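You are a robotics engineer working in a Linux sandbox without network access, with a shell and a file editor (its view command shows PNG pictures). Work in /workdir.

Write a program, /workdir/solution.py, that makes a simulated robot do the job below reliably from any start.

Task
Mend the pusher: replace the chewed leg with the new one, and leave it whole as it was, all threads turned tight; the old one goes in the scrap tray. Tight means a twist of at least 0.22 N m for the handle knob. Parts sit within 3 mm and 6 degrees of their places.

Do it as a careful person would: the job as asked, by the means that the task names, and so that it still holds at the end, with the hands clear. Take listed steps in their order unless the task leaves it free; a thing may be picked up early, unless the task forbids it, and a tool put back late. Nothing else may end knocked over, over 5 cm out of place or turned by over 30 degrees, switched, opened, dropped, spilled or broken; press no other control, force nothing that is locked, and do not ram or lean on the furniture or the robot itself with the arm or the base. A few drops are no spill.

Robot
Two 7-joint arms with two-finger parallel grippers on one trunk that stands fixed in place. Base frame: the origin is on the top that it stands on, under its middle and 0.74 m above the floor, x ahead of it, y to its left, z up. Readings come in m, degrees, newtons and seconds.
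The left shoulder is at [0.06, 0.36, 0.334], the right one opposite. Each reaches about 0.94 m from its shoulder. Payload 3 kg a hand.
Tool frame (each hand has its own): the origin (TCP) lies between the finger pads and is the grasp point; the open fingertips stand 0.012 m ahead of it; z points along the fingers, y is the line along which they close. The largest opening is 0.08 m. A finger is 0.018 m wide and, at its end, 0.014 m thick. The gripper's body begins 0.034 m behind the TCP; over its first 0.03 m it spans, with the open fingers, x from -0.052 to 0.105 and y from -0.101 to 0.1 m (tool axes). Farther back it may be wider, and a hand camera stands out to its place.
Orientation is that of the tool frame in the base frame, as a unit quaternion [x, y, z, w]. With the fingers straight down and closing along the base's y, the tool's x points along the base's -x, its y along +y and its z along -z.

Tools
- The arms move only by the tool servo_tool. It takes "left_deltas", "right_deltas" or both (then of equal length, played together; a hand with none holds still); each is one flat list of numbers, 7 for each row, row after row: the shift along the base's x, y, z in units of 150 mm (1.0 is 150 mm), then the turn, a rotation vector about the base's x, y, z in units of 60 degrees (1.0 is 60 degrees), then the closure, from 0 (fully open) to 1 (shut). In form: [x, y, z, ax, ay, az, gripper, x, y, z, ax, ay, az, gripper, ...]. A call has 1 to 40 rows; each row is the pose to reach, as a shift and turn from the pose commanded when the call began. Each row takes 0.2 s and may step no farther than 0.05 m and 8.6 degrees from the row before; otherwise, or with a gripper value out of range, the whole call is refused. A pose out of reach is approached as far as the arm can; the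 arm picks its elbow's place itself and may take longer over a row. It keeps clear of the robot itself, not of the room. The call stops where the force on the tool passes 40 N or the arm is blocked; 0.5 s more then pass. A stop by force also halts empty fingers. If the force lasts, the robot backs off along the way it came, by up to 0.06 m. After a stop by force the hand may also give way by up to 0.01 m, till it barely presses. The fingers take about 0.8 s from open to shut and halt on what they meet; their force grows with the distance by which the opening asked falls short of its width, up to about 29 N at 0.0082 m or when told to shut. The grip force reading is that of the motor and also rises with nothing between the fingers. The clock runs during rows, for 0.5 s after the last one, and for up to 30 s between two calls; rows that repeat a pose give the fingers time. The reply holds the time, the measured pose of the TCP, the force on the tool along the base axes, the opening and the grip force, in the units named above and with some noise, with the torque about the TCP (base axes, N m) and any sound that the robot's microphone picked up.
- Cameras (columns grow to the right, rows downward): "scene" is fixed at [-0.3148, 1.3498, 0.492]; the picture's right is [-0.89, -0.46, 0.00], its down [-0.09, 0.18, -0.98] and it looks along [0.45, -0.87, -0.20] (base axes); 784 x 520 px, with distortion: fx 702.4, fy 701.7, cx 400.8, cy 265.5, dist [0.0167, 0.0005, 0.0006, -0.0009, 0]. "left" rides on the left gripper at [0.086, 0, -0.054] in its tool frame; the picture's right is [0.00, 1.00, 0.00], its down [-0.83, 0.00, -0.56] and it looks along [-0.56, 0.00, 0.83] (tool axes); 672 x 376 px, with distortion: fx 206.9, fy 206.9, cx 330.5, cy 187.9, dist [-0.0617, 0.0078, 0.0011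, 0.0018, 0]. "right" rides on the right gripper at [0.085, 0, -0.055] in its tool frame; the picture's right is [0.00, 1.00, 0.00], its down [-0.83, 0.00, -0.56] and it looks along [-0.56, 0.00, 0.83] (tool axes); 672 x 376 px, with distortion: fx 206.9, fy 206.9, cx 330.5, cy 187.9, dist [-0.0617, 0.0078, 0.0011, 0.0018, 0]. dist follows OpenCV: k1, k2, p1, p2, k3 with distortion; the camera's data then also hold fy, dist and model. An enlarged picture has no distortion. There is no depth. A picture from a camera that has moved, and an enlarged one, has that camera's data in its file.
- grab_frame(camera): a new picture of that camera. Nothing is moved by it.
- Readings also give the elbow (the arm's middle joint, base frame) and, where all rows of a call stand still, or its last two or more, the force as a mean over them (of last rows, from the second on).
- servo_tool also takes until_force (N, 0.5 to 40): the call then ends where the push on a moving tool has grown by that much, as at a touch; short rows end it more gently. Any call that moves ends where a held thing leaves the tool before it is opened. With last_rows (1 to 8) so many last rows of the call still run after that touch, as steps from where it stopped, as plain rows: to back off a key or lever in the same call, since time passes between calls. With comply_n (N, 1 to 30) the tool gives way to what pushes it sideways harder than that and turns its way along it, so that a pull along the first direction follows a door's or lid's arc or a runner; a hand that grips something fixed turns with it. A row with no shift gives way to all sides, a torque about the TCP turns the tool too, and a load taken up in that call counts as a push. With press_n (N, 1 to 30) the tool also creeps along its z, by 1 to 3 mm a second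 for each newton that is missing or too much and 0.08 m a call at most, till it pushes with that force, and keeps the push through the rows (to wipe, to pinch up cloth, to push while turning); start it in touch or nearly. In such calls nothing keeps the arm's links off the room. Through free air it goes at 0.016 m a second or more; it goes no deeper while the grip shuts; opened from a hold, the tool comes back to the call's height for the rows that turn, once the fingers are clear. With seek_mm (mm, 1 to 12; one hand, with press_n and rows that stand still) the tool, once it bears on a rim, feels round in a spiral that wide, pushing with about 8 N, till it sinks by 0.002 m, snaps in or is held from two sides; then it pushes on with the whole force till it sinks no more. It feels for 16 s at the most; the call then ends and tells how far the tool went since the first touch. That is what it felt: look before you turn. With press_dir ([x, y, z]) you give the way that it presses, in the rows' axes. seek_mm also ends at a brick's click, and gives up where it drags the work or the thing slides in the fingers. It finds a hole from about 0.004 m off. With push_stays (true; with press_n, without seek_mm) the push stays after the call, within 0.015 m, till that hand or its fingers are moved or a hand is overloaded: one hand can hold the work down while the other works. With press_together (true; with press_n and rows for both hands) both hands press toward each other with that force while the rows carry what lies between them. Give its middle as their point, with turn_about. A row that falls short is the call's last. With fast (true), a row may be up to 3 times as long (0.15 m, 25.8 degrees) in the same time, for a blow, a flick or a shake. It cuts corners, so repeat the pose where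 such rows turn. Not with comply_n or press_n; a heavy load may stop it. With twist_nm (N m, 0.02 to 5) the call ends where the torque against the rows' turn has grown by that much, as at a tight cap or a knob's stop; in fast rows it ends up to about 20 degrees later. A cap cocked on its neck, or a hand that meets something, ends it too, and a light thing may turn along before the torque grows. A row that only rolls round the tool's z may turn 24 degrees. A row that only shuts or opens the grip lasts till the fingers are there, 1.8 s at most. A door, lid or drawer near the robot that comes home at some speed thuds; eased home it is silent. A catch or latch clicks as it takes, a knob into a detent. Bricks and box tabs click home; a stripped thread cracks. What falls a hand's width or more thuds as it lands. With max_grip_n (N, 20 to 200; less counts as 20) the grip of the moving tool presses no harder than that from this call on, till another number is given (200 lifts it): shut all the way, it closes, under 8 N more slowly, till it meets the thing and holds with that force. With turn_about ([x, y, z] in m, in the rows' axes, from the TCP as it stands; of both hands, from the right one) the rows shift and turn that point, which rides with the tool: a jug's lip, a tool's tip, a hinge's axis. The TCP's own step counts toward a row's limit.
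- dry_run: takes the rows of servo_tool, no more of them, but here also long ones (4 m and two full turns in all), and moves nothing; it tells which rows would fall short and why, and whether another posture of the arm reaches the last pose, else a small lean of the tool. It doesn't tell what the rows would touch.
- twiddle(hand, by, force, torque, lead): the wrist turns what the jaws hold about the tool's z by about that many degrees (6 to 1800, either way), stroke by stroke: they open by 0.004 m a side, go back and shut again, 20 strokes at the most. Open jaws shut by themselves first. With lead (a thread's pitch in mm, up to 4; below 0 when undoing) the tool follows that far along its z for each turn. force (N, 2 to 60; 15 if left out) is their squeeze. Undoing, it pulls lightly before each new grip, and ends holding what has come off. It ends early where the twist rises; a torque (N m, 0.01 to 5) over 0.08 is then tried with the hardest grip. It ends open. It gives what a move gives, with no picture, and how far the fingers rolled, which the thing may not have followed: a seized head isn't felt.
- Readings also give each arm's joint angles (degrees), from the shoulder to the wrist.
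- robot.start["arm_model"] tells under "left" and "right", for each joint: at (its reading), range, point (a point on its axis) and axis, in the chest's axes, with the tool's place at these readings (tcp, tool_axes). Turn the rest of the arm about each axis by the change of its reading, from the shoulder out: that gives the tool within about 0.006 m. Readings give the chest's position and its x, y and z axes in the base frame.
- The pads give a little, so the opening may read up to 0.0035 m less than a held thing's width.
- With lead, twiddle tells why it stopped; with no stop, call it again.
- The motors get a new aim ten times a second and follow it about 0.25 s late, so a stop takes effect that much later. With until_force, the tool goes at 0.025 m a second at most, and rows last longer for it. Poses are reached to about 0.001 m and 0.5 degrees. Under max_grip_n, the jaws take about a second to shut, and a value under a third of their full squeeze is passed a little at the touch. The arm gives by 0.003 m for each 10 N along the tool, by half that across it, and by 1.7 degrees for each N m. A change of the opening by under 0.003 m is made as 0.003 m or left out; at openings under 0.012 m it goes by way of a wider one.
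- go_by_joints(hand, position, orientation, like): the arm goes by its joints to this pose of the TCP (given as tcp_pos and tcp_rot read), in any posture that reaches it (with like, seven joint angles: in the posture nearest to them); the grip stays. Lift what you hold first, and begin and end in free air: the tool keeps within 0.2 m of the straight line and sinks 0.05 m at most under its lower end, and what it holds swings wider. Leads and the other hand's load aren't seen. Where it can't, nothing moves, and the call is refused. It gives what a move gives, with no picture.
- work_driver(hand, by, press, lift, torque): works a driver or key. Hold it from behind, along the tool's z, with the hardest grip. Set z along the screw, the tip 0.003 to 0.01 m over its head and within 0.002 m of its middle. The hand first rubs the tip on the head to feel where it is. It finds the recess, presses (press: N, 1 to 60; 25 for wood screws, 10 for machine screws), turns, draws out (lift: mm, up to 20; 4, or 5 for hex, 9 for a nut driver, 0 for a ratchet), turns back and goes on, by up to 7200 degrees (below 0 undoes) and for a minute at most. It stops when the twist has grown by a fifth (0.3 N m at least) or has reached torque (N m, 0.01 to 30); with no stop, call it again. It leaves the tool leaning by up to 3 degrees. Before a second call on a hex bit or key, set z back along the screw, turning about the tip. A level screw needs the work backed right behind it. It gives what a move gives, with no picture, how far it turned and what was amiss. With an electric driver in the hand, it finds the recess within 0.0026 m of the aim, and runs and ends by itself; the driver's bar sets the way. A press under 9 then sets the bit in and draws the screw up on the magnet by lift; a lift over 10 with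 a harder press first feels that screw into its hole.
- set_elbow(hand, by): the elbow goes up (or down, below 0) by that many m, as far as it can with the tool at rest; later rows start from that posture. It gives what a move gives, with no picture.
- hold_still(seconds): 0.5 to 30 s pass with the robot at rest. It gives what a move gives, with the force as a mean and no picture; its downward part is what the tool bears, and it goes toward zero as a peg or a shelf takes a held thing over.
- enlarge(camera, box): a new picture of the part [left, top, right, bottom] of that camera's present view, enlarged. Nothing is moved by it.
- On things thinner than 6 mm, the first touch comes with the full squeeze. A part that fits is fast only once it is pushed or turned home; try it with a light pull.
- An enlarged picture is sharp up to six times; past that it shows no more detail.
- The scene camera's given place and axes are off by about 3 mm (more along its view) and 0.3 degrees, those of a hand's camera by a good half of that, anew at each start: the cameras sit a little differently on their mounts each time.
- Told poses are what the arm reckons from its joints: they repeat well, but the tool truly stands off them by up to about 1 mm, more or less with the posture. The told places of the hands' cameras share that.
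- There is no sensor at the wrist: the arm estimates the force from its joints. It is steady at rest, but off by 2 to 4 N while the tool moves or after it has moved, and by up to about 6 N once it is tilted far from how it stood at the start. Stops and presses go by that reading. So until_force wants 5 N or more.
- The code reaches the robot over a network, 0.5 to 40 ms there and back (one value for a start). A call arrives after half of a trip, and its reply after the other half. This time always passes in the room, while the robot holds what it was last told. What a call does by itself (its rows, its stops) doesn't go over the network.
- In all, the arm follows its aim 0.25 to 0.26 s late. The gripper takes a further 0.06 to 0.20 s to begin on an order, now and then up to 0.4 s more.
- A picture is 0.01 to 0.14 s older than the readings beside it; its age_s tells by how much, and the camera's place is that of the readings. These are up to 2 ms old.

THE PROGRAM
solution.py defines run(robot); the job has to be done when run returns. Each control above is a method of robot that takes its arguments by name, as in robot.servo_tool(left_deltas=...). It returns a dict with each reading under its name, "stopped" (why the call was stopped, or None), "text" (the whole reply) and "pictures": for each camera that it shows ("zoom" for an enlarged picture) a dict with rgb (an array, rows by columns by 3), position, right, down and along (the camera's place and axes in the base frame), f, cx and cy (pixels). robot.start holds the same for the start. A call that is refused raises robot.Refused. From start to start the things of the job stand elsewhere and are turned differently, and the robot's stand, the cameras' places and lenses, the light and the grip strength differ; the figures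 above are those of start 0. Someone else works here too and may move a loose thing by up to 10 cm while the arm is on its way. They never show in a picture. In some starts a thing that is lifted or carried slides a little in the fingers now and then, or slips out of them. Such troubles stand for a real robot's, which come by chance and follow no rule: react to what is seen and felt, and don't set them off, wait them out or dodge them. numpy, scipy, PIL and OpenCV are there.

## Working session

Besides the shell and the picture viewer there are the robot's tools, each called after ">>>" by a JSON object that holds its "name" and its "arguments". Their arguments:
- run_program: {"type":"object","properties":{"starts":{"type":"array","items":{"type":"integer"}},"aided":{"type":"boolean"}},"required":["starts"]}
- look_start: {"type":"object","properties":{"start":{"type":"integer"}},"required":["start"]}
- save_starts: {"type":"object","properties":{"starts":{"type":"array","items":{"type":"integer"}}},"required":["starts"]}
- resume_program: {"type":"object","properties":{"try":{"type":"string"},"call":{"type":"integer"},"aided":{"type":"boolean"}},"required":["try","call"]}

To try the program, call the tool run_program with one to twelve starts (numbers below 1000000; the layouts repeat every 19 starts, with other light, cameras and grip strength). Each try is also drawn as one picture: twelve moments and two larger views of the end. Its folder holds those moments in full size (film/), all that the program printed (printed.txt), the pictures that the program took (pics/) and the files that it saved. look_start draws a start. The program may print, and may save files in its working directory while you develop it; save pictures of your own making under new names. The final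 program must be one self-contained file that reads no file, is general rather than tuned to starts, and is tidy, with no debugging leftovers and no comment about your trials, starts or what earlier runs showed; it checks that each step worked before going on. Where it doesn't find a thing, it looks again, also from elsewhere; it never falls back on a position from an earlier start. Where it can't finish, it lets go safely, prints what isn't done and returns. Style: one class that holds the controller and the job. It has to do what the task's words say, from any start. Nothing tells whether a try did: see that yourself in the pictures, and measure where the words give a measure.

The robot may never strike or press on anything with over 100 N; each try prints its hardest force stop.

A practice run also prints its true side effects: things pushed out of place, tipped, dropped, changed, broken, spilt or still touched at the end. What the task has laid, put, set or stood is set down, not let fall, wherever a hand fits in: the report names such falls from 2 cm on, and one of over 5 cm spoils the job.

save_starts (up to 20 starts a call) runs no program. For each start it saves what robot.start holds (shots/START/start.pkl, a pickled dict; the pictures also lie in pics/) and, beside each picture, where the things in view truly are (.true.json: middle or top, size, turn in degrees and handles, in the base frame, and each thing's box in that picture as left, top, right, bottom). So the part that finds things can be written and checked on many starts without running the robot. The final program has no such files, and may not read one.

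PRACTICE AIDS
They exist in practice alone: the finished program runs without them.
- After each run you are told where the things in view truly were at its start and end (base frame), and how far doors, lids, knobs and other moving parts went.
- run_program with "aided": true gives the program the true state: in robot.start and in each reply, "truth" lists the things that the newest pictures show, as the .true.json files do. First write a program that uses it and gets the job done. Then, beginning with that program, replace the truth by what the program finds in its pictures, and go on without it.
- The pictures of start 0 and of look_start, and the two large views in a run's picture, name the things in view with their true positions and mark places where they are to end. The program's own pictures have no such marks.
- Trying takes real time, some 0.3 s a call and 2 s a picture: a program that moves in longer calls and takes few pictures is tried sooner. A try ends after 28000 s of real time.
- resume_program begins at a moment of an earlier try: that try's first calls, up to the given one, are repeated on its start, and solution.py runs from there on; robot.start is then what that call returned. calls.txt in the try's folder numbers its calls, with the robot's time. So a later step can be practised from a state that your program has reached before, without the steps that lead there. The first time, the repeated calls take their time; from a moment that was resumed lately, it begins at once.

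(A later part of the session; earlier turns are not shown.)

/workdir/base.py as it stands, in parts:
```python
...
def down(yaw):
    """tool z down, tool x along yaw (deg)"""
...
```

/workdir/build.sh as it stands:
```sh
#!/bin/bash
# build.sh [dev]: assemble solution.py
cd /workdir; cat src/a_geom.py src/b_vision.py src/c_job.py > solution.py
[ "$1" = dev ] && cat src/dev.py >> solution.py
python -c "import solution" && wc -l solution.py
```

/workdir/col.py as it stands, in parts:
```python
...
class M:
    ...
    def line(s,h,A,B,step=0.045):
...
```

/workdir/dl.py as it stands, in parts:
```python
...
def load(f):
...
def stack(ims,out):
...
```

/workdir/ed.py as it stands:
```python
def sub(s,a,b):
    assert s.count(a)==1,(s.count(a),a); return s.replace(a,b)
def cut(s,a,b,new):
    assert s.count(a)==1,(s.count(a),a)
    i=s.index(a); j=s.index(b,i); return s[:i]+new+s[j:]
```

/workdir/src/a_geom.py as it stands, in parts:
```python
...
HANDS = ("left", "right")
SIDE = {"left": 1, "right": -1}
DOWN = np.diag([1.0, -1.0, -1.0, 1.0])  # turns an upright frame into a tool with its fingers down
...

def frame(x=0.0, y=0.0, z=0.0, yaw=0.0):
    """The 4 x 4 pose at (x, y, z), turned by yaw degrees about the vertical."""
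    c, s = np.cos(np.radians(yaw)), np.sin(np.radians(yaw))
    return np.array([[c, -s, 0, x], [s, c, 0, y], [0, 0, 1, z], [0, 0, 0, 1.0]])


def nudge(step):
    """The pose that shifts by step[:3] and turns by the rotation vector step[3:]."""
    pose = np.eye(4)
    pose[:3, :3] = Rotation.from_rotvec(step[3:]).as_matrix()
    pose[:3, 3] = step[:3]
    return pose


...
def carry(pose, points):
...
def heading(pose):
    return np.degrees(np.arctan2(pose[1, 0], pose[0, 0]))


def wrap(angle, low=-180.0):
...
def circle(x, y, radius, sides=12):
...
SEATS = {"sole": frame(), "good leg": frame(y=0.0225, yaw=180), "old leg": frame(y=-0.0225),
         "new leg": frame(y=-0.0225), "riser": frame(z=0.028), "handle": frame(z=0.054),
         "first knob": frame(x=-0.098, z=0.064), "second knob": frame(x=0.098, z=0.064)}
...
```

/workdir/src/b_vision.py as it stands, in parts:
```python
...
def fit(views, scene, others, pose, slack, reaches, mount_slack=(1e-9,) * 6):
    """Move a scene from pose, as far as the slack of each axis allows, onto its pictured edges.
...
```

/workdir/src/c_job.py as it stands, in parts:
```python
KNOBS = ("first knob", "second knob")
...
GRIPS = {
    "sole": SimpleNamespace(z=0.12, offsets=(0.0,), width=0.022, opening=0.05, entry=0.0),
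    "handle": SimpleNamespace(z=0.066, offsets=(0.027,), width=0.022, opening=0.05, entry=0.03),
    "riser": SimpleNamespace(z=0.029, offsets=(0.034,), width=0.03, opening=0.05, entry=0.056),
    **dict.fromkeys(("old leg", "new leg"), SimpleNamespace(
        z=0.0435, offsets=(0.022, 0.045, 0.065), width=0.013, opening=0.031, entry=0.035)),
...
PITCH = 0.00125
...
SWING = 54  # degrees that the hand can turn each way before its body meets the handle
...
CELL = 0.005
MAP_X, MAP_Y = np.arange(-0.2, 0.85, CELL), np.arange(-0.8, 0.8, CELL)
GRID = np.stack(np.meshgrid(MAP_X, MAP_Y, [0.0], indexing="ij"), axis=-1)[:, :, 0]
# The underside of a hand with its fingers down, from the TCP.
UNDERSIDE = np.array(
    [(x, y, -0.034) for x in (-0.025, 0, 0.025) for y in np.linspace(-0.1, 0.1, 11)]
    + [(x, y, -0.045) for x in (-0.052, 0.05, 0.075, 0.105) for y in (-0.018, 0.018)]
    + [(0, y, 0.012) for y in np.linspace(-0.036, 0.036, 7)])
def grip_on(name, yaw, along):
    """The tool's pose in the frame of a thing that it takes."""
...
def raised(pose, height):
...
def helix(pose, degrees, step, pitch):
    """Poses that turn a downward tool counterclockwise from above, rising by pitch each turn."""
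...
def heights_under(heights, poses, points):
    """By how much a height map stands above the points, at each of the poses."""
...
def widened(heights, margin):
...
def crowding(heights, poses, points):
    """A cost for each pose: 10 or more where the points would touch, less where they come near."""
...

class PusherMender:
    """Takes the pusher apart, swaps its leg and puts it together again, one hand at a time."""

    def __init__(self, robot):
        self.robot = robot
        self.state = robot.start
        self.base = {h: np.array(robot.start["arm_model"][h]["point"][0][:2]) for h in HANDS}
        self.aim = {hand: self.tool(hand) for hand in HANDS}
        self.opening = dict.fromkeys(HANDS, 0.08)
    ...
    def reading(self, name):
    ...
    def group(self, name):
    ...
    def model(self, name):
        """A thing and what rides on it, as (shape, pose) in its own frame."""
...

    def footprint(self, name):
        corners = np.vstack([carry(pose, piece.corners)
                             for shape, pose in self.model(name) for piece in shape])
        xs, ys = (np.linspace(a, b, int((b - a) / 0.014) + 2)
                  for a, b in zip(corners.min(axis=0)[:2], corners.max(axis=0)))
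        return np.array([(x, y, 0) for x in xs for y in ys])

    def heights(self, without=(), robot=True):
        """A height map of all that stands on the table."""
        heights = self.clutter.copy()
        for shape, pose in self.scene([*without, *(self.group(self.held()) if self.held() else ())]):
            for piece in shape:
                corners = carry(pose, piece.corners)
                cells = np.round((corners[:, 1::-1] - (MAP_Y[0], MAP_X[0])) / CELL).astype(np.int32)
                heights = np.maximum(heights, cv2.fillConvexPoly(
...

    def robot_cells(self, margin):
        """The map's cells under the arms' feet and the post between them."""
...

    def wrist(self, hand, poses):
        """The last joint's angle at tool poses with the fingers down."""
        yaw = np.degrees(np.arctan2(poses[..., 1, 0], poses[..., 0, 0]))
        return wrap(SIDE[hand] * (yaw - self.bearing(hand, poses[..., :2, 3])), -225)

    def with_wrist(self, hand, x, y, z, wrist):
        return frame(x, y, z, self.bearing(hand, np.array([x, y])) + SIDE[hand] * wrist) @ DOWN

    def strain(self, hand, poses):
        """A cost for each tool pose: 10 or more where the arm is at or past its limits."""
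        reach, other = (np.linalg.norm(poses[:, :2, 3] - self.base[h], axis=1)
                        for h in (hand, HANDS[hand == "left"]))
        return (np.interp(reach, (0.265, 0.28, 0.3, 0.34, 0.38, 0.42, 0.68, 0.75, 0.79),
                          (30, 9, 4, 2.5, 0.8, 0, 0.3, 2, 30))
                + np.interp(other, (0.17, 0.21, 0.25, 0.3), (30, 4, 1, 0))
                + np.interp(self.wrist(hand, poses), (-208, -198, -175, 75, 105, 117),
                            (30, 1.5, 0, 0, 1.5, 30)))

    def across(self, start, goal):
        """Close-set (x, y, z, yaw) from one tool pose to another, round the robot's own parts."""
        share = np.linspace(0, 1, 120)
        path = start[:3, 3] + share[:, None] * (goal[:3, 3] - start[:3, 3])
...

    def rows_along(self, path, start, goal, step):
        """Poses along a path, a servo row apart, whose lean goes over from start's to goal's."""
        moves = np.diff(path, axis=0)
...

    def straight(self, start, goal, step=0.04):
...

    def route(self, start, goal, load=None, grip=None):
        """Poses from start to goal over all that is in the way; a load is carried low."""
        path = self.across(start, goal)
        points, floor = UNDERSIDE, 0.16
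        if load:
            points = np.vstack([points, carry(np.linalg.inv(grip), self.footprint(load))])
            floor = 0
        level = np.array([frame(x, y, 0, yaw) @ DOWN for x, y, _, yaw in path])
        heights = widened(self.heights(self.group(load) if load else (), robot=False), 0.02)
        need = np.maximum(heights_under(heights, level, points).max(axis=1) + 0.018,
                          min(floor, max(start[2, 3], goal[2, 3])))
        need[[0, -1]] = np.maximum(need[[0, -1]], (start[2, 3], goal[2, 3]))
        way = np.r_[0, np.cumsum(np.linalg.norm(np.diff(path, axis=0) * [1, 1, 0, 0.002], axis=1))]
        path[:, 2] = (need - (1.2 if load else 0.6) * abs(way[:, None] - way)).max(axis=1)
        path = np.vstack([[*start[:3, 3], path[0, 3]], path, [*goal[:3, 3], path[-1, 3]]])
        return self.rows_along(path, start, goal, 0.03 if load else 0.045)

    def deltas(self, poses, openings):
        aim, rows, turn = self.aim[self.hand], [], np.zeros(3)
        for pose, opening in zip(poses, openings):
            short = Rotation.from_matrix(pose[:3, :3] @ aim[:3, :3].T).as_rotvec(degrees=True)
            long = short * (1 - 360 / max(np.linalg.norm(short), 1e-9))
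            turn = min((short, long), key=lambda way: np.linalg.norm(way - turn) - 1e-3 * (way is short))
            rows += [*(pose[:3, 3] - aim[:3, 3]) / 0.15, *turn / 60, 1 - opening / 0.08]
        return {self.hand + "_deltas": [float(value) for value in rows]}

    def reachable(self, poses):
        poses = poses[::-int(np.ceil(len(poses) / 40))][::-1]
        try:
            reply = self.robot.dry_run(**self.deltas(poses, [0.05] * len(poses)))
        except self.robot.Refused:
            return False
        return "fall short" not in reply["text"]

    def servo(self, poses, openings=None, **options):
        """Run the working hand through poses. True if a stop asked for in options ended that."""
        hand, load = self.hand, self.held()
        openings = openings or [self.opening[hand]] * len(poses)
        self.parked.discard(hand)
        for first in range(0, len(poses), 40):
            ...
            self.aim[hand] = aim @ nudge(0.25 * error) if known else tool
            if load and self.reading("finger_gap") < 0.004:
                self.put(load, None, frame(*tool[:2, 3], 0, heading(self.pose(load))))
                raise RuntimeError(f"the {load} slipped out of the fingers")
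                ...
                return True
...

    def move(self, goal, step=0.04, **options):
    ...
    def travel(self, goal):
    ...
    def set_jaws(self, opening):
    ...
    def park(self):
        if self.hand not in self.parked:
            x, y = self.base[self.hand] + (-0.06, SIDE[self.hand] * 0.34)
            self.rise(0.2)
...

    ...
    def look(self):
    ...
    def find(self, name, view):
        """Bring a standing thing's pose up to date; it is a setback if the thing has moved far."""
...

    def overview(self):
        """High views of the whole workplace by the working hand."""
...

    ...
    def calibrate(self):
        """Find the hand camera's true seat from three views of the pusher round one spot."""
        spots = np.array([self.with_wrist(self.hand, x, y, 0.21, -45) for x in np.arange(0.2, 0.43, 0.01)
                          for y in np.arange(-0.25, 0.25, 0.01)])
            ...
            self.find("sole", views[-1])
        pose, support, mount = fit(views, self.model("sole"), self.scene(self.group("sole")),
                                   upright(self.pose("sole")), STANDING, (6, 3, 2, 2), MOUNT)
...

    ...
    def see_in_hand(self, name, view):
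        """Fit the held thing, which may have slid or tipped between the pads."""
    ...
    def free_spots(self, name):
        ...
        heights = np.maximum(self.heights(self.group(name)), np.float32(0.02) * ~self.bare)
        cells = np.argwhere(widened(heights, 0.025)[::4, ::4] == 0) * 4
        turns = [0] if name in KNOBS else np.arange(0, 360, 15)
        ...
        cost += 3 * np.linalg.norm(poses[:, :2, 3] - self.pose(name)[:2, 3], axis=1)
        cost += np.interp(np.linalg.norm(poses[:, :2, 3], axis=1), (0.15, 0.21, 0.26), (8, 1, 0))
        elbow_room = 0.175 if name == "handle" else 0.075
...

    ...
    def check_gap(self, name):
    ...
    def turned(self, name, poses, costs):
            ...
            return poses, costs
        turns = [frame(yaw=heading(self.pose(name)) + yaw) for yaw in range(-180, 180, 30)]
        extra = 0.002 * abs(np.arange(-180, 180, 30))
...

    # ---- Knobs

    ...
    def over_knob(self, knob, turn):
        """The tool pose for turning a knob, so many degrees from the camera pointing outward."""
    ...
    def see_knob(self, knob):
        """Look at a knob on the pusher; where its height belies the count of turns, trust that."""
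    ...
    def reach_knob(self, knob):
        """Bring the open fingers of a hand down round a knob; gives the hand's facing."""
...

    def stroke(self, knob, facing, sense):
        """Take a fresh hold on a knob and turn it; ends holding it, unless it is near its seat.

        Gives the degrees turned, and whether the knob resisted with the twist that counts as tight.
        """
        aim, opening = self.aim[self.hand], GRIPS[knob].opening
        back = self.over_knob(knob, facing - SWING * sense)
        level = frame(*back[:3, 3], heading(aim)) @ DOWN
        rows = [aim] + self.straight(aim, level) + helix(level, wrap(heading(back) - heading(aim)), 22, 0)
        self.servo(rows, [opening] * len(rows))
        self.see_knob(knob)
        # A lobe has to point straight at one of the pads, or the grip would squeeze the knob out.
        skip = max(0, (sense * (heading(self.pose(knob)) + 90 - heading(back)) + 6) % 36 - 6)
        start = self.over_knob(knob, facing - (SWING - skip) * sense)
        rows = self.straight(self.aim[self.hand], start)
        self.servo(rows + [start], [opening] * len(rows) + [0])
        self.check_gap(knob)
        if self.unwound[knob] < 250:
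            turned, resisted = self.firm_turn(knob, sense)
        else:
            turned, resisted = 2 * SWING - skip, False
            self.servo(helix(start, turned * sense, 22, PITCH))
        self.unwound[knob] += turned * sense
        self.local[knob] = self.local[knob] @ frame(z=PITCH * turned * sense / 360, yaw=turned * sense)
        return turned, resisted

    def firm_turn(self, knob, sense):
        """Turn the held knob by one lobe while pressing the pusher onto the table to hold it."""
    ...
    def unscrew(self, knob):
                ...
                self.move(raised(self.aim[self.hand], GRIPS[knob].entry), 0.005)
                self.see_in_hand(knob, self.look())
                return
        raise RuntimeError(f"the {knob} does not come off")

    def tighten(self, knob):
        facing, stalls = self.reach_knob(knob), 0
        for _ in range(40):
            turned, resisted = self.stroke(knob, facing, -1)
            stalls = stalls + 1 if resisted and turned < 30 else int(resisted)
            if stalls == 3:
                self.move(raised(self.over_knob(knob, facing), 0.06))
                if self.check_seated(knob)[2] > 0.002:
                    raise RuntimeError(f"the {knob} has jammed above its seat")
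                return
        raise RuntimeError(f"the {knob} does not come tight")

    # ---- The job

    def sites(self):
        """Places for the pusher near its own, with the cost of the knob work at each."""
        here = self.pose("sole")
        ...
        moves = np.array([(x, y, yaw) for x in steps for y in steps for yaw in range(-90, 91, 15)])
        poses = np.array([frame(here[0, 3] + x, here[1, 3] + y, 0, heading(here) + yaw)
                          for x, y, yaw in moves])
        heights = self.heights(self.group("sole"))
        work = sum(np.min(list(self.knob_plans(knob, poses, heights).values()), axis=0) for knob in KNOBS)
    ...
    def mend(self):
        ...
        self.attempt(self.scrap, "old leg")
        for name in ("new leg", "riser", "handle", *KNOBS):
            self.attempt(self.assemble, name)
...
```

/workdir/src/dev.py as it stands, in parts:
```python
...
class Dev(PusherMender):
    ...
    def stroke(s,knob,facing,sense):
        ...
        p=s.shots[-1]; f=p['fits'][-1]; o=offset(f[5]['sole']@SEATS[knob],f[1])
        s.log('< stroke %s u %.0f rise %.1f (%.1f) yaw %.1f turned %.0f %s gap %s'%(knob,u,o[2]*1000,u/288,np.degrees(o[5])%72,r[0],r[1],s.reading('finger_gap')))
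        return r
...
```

View /workdir/tmp/s.png

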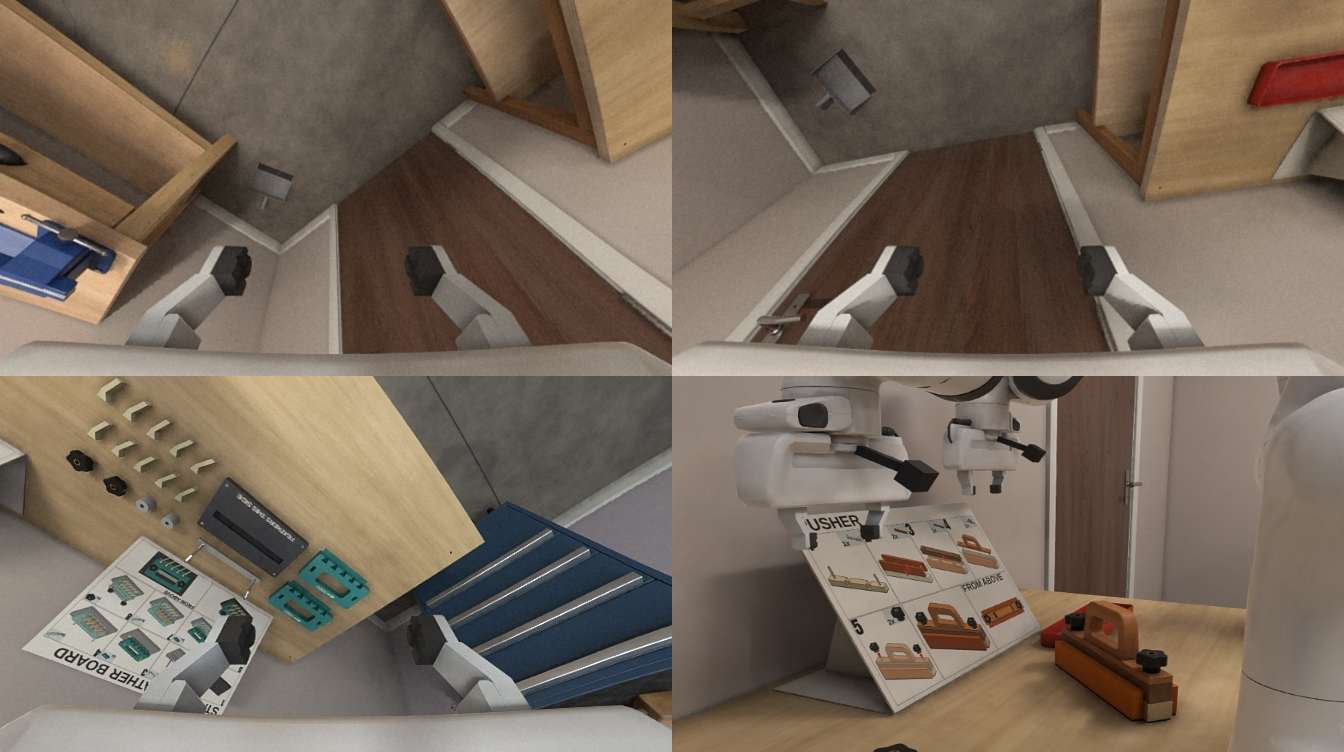

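```bash
cd /workdir && python - <<'EOF'
from ed import *
g=open('src/a_geom.py').read()
g=cut(g,'def frame(','def nudge(','''def frame(x=0.0, y=0.0, z=0.0, yaw=0.0):
    """The 4 x 4 pose at (x, y, z), turned by yaw degrees about the vertical; or an array of them."""
    x, y, z, yaw = np.broadcast_arrays(x, y, z, np.radians(yaw))
    pose = np.zeros(x.shape + (4, 4)) + np.eye(4)
    pose[..., :3, 3] = np.stack([x, y, z], axis=-1)
    pose[..., 0, 0] = pose[..., 1, 1] = np.cos(yaw)
    pose[..., 1, 0], pose[..., 0, 1] = np.sin(yaw), -np.sin(yaw)
    return pose


''')
g=sub(g,'np.arctan2(pose[1, 0], pose[0, 0])','np.arctan2(pose[..., 1, 0], pose[..., 0, 0])')
open('src/a_geom.py','w').write(g)

s=open('src/c_job.py').read()
s=sub(s,'''GRID = np.stack(np.meshgrid(MAP_X, MAP_Y, [0.0], indexing="ij"), axis=-1)[:, :, 0]
''','''GRID = np.stack(np.meshgrid(MAP_X, MAP_Y, [0.0], indexing="ij"), axis=-1)[:, :, 0]
''')
s=sub(s,'''class PusherMender:''','''def cheapest_path(first, last, cost):
    """Close-set (x, y, angle) from first to last, bowed so that cost(paths) comes out least."""
    def paths(bows, count):
        share = np.linspace(0, 1, count)[:, None]
        return first + share * (last - first) + np.sin(np.pi * share * (1, 2, 3)) @ bows

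    noise = np.random.default_rng(0).standard_normal((7, 150, 3, 3))
    elite, spread = np.zeros((1, 3, 3)), np.outer((1, 0.5, 0.3), (0.13, 0.13, 40))
    for draw in noise * np.linspace(0.2, 1.4, 150)[:, None, None]:
        trials = np.concatenate([elite, elite.mean(axis=0) + spread * draw])
        elite = trials[np.argsort(cost(paths(trials, 40)))[:12]]
        spread = 0.3 * spread + elite.std(axis=0)
    return paths(elite[0], 120)


class PusherMender:''')
s=cut(s,'    def footprint(','    def heights(','''    def footprint(self, name):
        """Points all over the underside of a thing, in its own frame."""
        points = []
        for shape, pose in self.model(name):
            for piece in shape:
                corners = carry(pose, piece.corners)
                xs, ys = (np.linspace(a, b, int((b - a) / 0.016) + 2)
                          for a, b in zip(corners.min(axis=0)[:2], corners.max(axis=0)))
                points += [(x, y, 0) for x in xs for y in ys]
        points = np.array(points)
        outermost = points[np.argsort(-np.linalg.norm(points * (0.1, 1, 0), axis=1))]
        return outermost[np.unique(np.round(outermost / 0.012), axis=0, return_index=True)[1]]

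''')
s=cut(s,'    def wrist(','    def rows_along(','''    def wrist(self, hand, poses):
        """The last joint's angle at tool poses with the fingers down."""
        return wrap(SIDE[hand] * (heading(poses) - self.bearing(hand, poses[..., :2, 3])), -225)

    def with_wrist(self, hand, x, y, z, wrist):
        bearing = self.bearing(hand, np.stack([x, y], axis=-1))
        return frame(x, y, z, bearing + SIDE[hand] * wrist) @ DOWN

    def strain(self, hand, poses):
        """A cost for each tool pose: 10 or more where the arm is at or past its limits."""
        reach, other, post = (np.linalg.norm(poses[:, :2, 3] - centre, axis=1)
                              for centre in (self.base[hand], self.base[HANDS[hand == "left"]], 0))
        return (np.interp(reach, (0, 0.265, 0.28, 0.3, 0.34, 0.38, 0.42, 0.68, 0.75, 0.79, 1.2),
                          (99, 30, 9, 4, 2.5, 0.8, 0, 0.3, 2, 30, 99))
                + np.interp(other, (0, 0.17, 0.21, 0.25, 0.3), (99, 30, 4, 1, 0))
                + np.interp(post, (0, 0.1, 0.125, 0.17, 0.22), (99, 30, 3, 0.7, 0))
                + np.interp(poses[:, 0, 3], (-0.3, 0, 0.07), (99, 10, 0))
                + np.interp(self.wrist(hand, poses), (-208, -198, -175, 75, 105, 117),
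                            (30, 1.5, 0, 0, 1.5, 30)))

''')
s=cut(s,'    def route(','    def deltas(','''    def route(self, start, goal, load=None, grip=None):
        """Poses from start to goal, round or over what is in the way; a load is carried low."""
        hand, points, floor = self.hand, UNDERSIDE, min(0.16, max(start[2, 3], goal[2, 3]))
        if load:
            points = np.vstack([points, carry(np.linalg.inv(grip), self.footprint(load))])
            floor = points[:, 2].max()
        heights = self.heights(self.group(load) if load else (), robot=False)
        wide, robot = widened(heights, 0.02), np.float32(self.robot_cells(0.01))

        def lay_out(paths):
            poses = self.with_wrist(hand, *paths[..., :2].reshape(-1, 2).T, 0, paths[..., 2].ravel())
            yaw = np.unwrap(heading(poses).reshape(paths.shape[:-1]), period=360)
            steps = np.hypot(np.linalg.norm(np.diff(paths[..., :2], axis=-2), axis=-1),
                             0.002 * np.diff(yaw))
            return poses, yaw, steps

        def cost(paths):
            poses, yaw, steps = lay_out(paths)
            climb = np.maximum(heights_under(wide, poses, points).max(axis=1) - floor, 0)
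            bumps = (heights_under(robot, poses, points) > 0.5).sum(axis=1)
            rate = 1 + self.strain(hand, poses) + (40 if load else 5) * climb + 4 * bumps
            rate = rate.reshape(yaw.shape)
            return ((rate[:, 1:] + rate[:, :-1]) * steps).sum(axis=1) + 99 * (
                abs(paths[..., 2] + 45).max(axis=1) > 170)

        path = cheapest_path(*(np.r_[end[:2, 3], self.wrist(hand, end)] for end in (start, goal)), cost)
        poses, yaw, steps = lay_out(path)
        way = np.r_[0, np.cumsum(steps)]
        need = np.where(np.minimum(way, way[-1] - way) < 0.03,
                        *(heights_under(level, poses, points).max(axis=1) + margin
                          for level, margin in ((widened(heights, 0.005), 0.008), (wide, 0.016))))
        need = np.maximum(need, floor)
        need[[0, -1]] = np.maximum(need[[0, -1]], (start[2, 3], goal[2, 3]))
        z = (need - (1.2 if load else 0.6) * abs(way[:, None] - way)).max(axis=1)
        path = np.vstack([[*start[:3, 3], yaw[0]], np.column_stack([path[:, :2], z, yaw]),
                          [*goal[:3, 3], yaw[-1]]])
        return self.rows_along(path, start, goal, 0.03 if load else 0.045)

''')
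s=sub(s,'self.base[self.hand] + (-0.06, SIDE[self.hand] * 0.34)','self.base[self.hand] + (0.22, SIDE[self.hand] * 0.43)')
s=cut(s,'        spots = np.array([self.with_wrist(','        pose, support, mount = fit(','''        views = self.views_round(self.pose("sole"))
        self.find("sole", views[0])
''')
s=sub(s,'''    def overview(self):''','''    def views_round(self, pose):
        """Three near views from all sides, taken above the nearest spot that the arm has room at."""
        spots = GRID[::2, ::2, :2].reshape(-1, 2)
        cost = (20 * np.linalg.norm(spots - pose[:2, 3], axis=1) + 99 * (spots[:, 0] > 0.42)
                + self.strain(self.hand, self.with_wrist(self.hand, *spots.T, 0, -45)))
        views = []
        for wrist in (-165, -45, 70):
            self.travel(self.with_wrist(self.hand, *spots[cost.argmin()], 0.21, wrist))
            views.append(self.look())
        return views

    def overview(self):''')
s=cut(s,'''        cells = np.argwhere(widened(heights''','''        cost += np.interp(np.linalg.norm(poses[:, :2, 3], axis=1)''','''        spots = GRID[::4, ::4][widened(heights, 0.025)[::4, ::4] == 0]
        turns = np.array([0]) if name in KNOBS else np.arange(-180, 180, 15)
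        here = self.pose(name)
        poses = frame(spots[:, :1], spots[:, 1:2], 0, heading(here) + turns).reshape(-1, 4, 4)
        cost = crowding(heights, poses, self.footprint(name)) + np.tile(0.003 * abs(turns), len(spots))
        cost += 3 * np.linalg.norm(poses[:, :2, 3] - here[:2, 3], axis=1)
        cost += heights_under(widened(np.float32(~self.bare), 0.08), poses, np.zeros((1, 3)))[:, 0]
''')
s=cut(s,'''        turns = [frame(yaw=heading(self.pose(name)) + yaw)''','''    # ---- Knobs''','''        turns = np.arange(-180, 180, 30)[:, None]
        return (frame(*poses[:, :3, 3].T, heading(self.pose(name)) + turns).reshape(-1, 4, 4),
                (costs + 0.002 * abs(turns)).ravel())

''')
s=sub(s,'''        poses = np.array([frame(here[0, 3] + x, here[1, 3] + y, 0, heading(here) + yaw)
                          for x, y, yaw in moves])
''','''        poses = frame(*(here[:2, 3] + moves[:, :2]).T, 0, heading(here) + moves[:, 2])
''')
s=sub(s,'> 600:','> 900:')
s=cut(s,'    def stroke(','    def firm_turn(','''    def stroke(self, knob, facing, sense):
        """Take hold of a knob and turn it as far as the hand can. True if it resisted hard."""
        # A lobe has to point straight at one of the pads, or the grip would squeeze the knob out.
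        lobe = heading(self.pose(knob)) + 90 - heading(self.over_knob(knob, facing - SWING * sense))
        skip = max(0, (sense * lobe + 6) % 36 - 6)
        aim, start = self.aim[self.hand], self.over_knob(knob, facing - (SWING - skip) * sense)
        level = frame(*start[:3, 3], heading(aim)) @ DOWN
        rows = self.straight(aim, level) + helix(level, wrap(heading(start) - heading(aim)), 22, 0)
        self.servo(rows + rows[-1:], [GRIPS[knob].opening] * len(rows) + [0])
        self.check_gap(knob)
        if self.unwound[knob] < (200 if sense < 0 else 100):
            turned, resisted = self.firm_turn(knob, sense)
        else:
            turned, resisted = 2 * SWING - skip, False
            self.servo(helix(start, turned * sense, 22, PITCH))
        self.unwound[knob] += turned * sense
        self.local[knob] = self.local[knob] @ frame(z=PITCH * turned * sense / 360, yaw=turned * sense)
        return resisted

    def let_go(self, knob):
        if not self.opening[self.hand]:
            self.set_jaws(GRIPS[knob].opening)
        self.see_knob(knob)

''')
s=sub(s,'''                self.see_in_hand(knob, self.look())
                return
''','''                self.see_in_hand(knob, self.look())
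                return
            self.let_go(knob)
''')
s=cut(s,'    def tighten(','    # ---- The job','''    def tighten(self, knob):
        """Screw a knob down until it has twice resisted hard and is seen to turn no farther."""
        facing, stalls = self.reach_knob(knob), 0
        for _ in range(40):
            before = heading(self.local[knob])
            stalls = stalls + 1 if self.stroke(knob, facing, -1) else 0
            self.let_go(knob)
            gain = abs((heading(self.local[knob]) - before + 36) % 72 - 36)
            if stalls > 3 or stalls > 1 and gain < 6:
                self.move(raised(self.aim[self.hand], 0.06))
                if self.unwound[knob] > 300:
                    raise RuntimeError(f"the {knob} has jammed above its seat")
                return
        raise RuntimeError(f"the {knob} does not come tight")

''')
s=sub(s,'("new leg", "riser", "handle", *KNOBS)','("new leg", "riser", "handle", *KNOBS[::-1])')
s=sub(s,'''            if load and self.reading("finger_gap") < 0.004:
''','''            if load and self.reading("finger_gap") < GRIPS[load].width - 0.0055:
''')
open('src/c_job.py','w').write(s)
d=open('src/dev.py').read()
d=sub(d,"turned %.0f %s gap %s'%(knob,u,o[2]*1000,u/288,np.degrees(o[5])%72,r[0],r[1],s.reading('finger_gap')))","turned %.0f %s gap %s'%(knob,u,o[2]*1000,u/288,np.degrees(o[5])%72,s.unwound[knob]-u,r,s.reading('finger_gap')))")
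open('src/dev.py','w').write(d)
EOF
./build.sh dev
cat > fake.py <<'EOF'
# offline mender with a saved state
import os; os.environ['OMP_NUM_THREADS']='1'; os.environ['OPENBLAS_NUM_THREADS']='1'
import pickle,glob,time,sys
exec(open('/workdir/src/a_geom.py').read()+open('/workdir/src/b_vision.py').read()+open('/workdir/src/c_job.py').read())
np.set_printoptions(precision=3,suppress=True,linewidth=200)
def mender(run):
    m=PusherMender(SimpleNamespace(start=pickle.load(open('shots/0/start.pkl','rb'))))
    m.__dict__.update(pickle.load(open(sorted(glob.glob('runs/%s/state_*.pkl'%run))[-1],'rb'))); return m
def draw(m,paths,load=None,grip=None,k=4):
    h=m.heights(m.group(load) if load else ()); im=cv2.applyColorMap(np.uint8(np.clip(h/0.13,0,1)*255),cv2.COLORMAP_BONE); im[(h==0)&m.bare]=(40,60,40)
    im=cv2.resize(im,None,fx=k,fy=k,interpolation=cv2.INTER_NEAREST)
    P=lambda p:(int(((p[1]-MAP_Y[0])/CELL+.5)*k),int(((p[0]-MAP_X[0])/CELL+.5)*k))
    for poses in paths:
        for p in poses:
            cv2.circle(im,P(p[:3,3]),2,(0,255,255),-1)
            if load:
                q=p@np.linalg.inv(grip); c=int(np.clip(q[2,3]/0.1,0,1)*255)
                cv2.line(im,*[P(x) for x in carry(q,np.array([(-.11,0,0),(.11,0,0)]))],(255-c,80,c),1)
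    return im[::-1,::-1][20*k:-10*k,50*k:-60*k]
EOF
cat > t6.py <<'EOF'
exec(open('fake.py').read())
ims=[]
for run,along in (('029_start1',0.085),('029_start14',0.022),('029_start18',0.022)):
    m=mender(run); m.hand='left'
    for n in ('old leg','riser','handle'):
        if m.holder[n]=='sole': del m.holder[n]
    grip=min((grip_on('new leg',y,along) for y in (0,180)),key=lambda g:abs(m.wrist('left',m.pose('new leg')@g)+45))
    take=m.pose('new leg')@grip; t=time.time()
    a=m.route(m.with_wrist('left',0.28,0.79,0.4,-45),raised(take,0.07)); t1=time.time()
    b=m.route(raised(take,0.012),raised(m.pose('sole')@SEATS['new leg']@grip,0.039),'new leg',grip)
    print(run,len(a),len(b),t1-t,time.time()-t1,np.array([p[2,3]-0.0435 for p in b]),len(m.footprint('new leg')),len(m.footprint('sole')))
    ims.append(draw(m,[b],'new leg',grip,3)); ims.append(draw(m,[a],k=3))
cv2.imwrite('tmp/s.png',np.vstack([np.hstack(ims[i:i+2]) for i in range(0,len(ims),2)]))
EOF
python t6.py
```

```text
1360 solution.py
029_start1 30 32 0.2218635082244873 0.31499266624450684 [0.014 0.016 0.016 0.016 0.016 0.016 0.016 0.016 0.016 0.016 0.032 0.046 0.056 0.063 0.063 0.063 0.063 0.063 0.063 0.063 0.067 0.088 0.093 0.093 0.093 0.093 0.093 0.093 0.087 0.085 0.069 0.039] 45 73
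029_start14 29 24 0.17096781730651855 0.3234078884124756 [0.011 0.016 0.016 0.016 0.016 0.016 0.016 0.016 0.016 0.016 0.016 0.016 0.016 0.016 0.016 0.016 0.029 0.041 0.042 0.042 0.042 0.042 0.037 0.039] 45 73
029_start18 27 25 0.16817855834960938 0.3167431354522705 [0.008 0.016 0.016 0.016 0.016 0.016 0.017 0.037 0.045 0.045 0.067 0.093 0.093 0.093 0.093 0.093 0.091 0.091 0.091 0.091 0.093 0.086 0.085 0.069 0.039] 45 73
```

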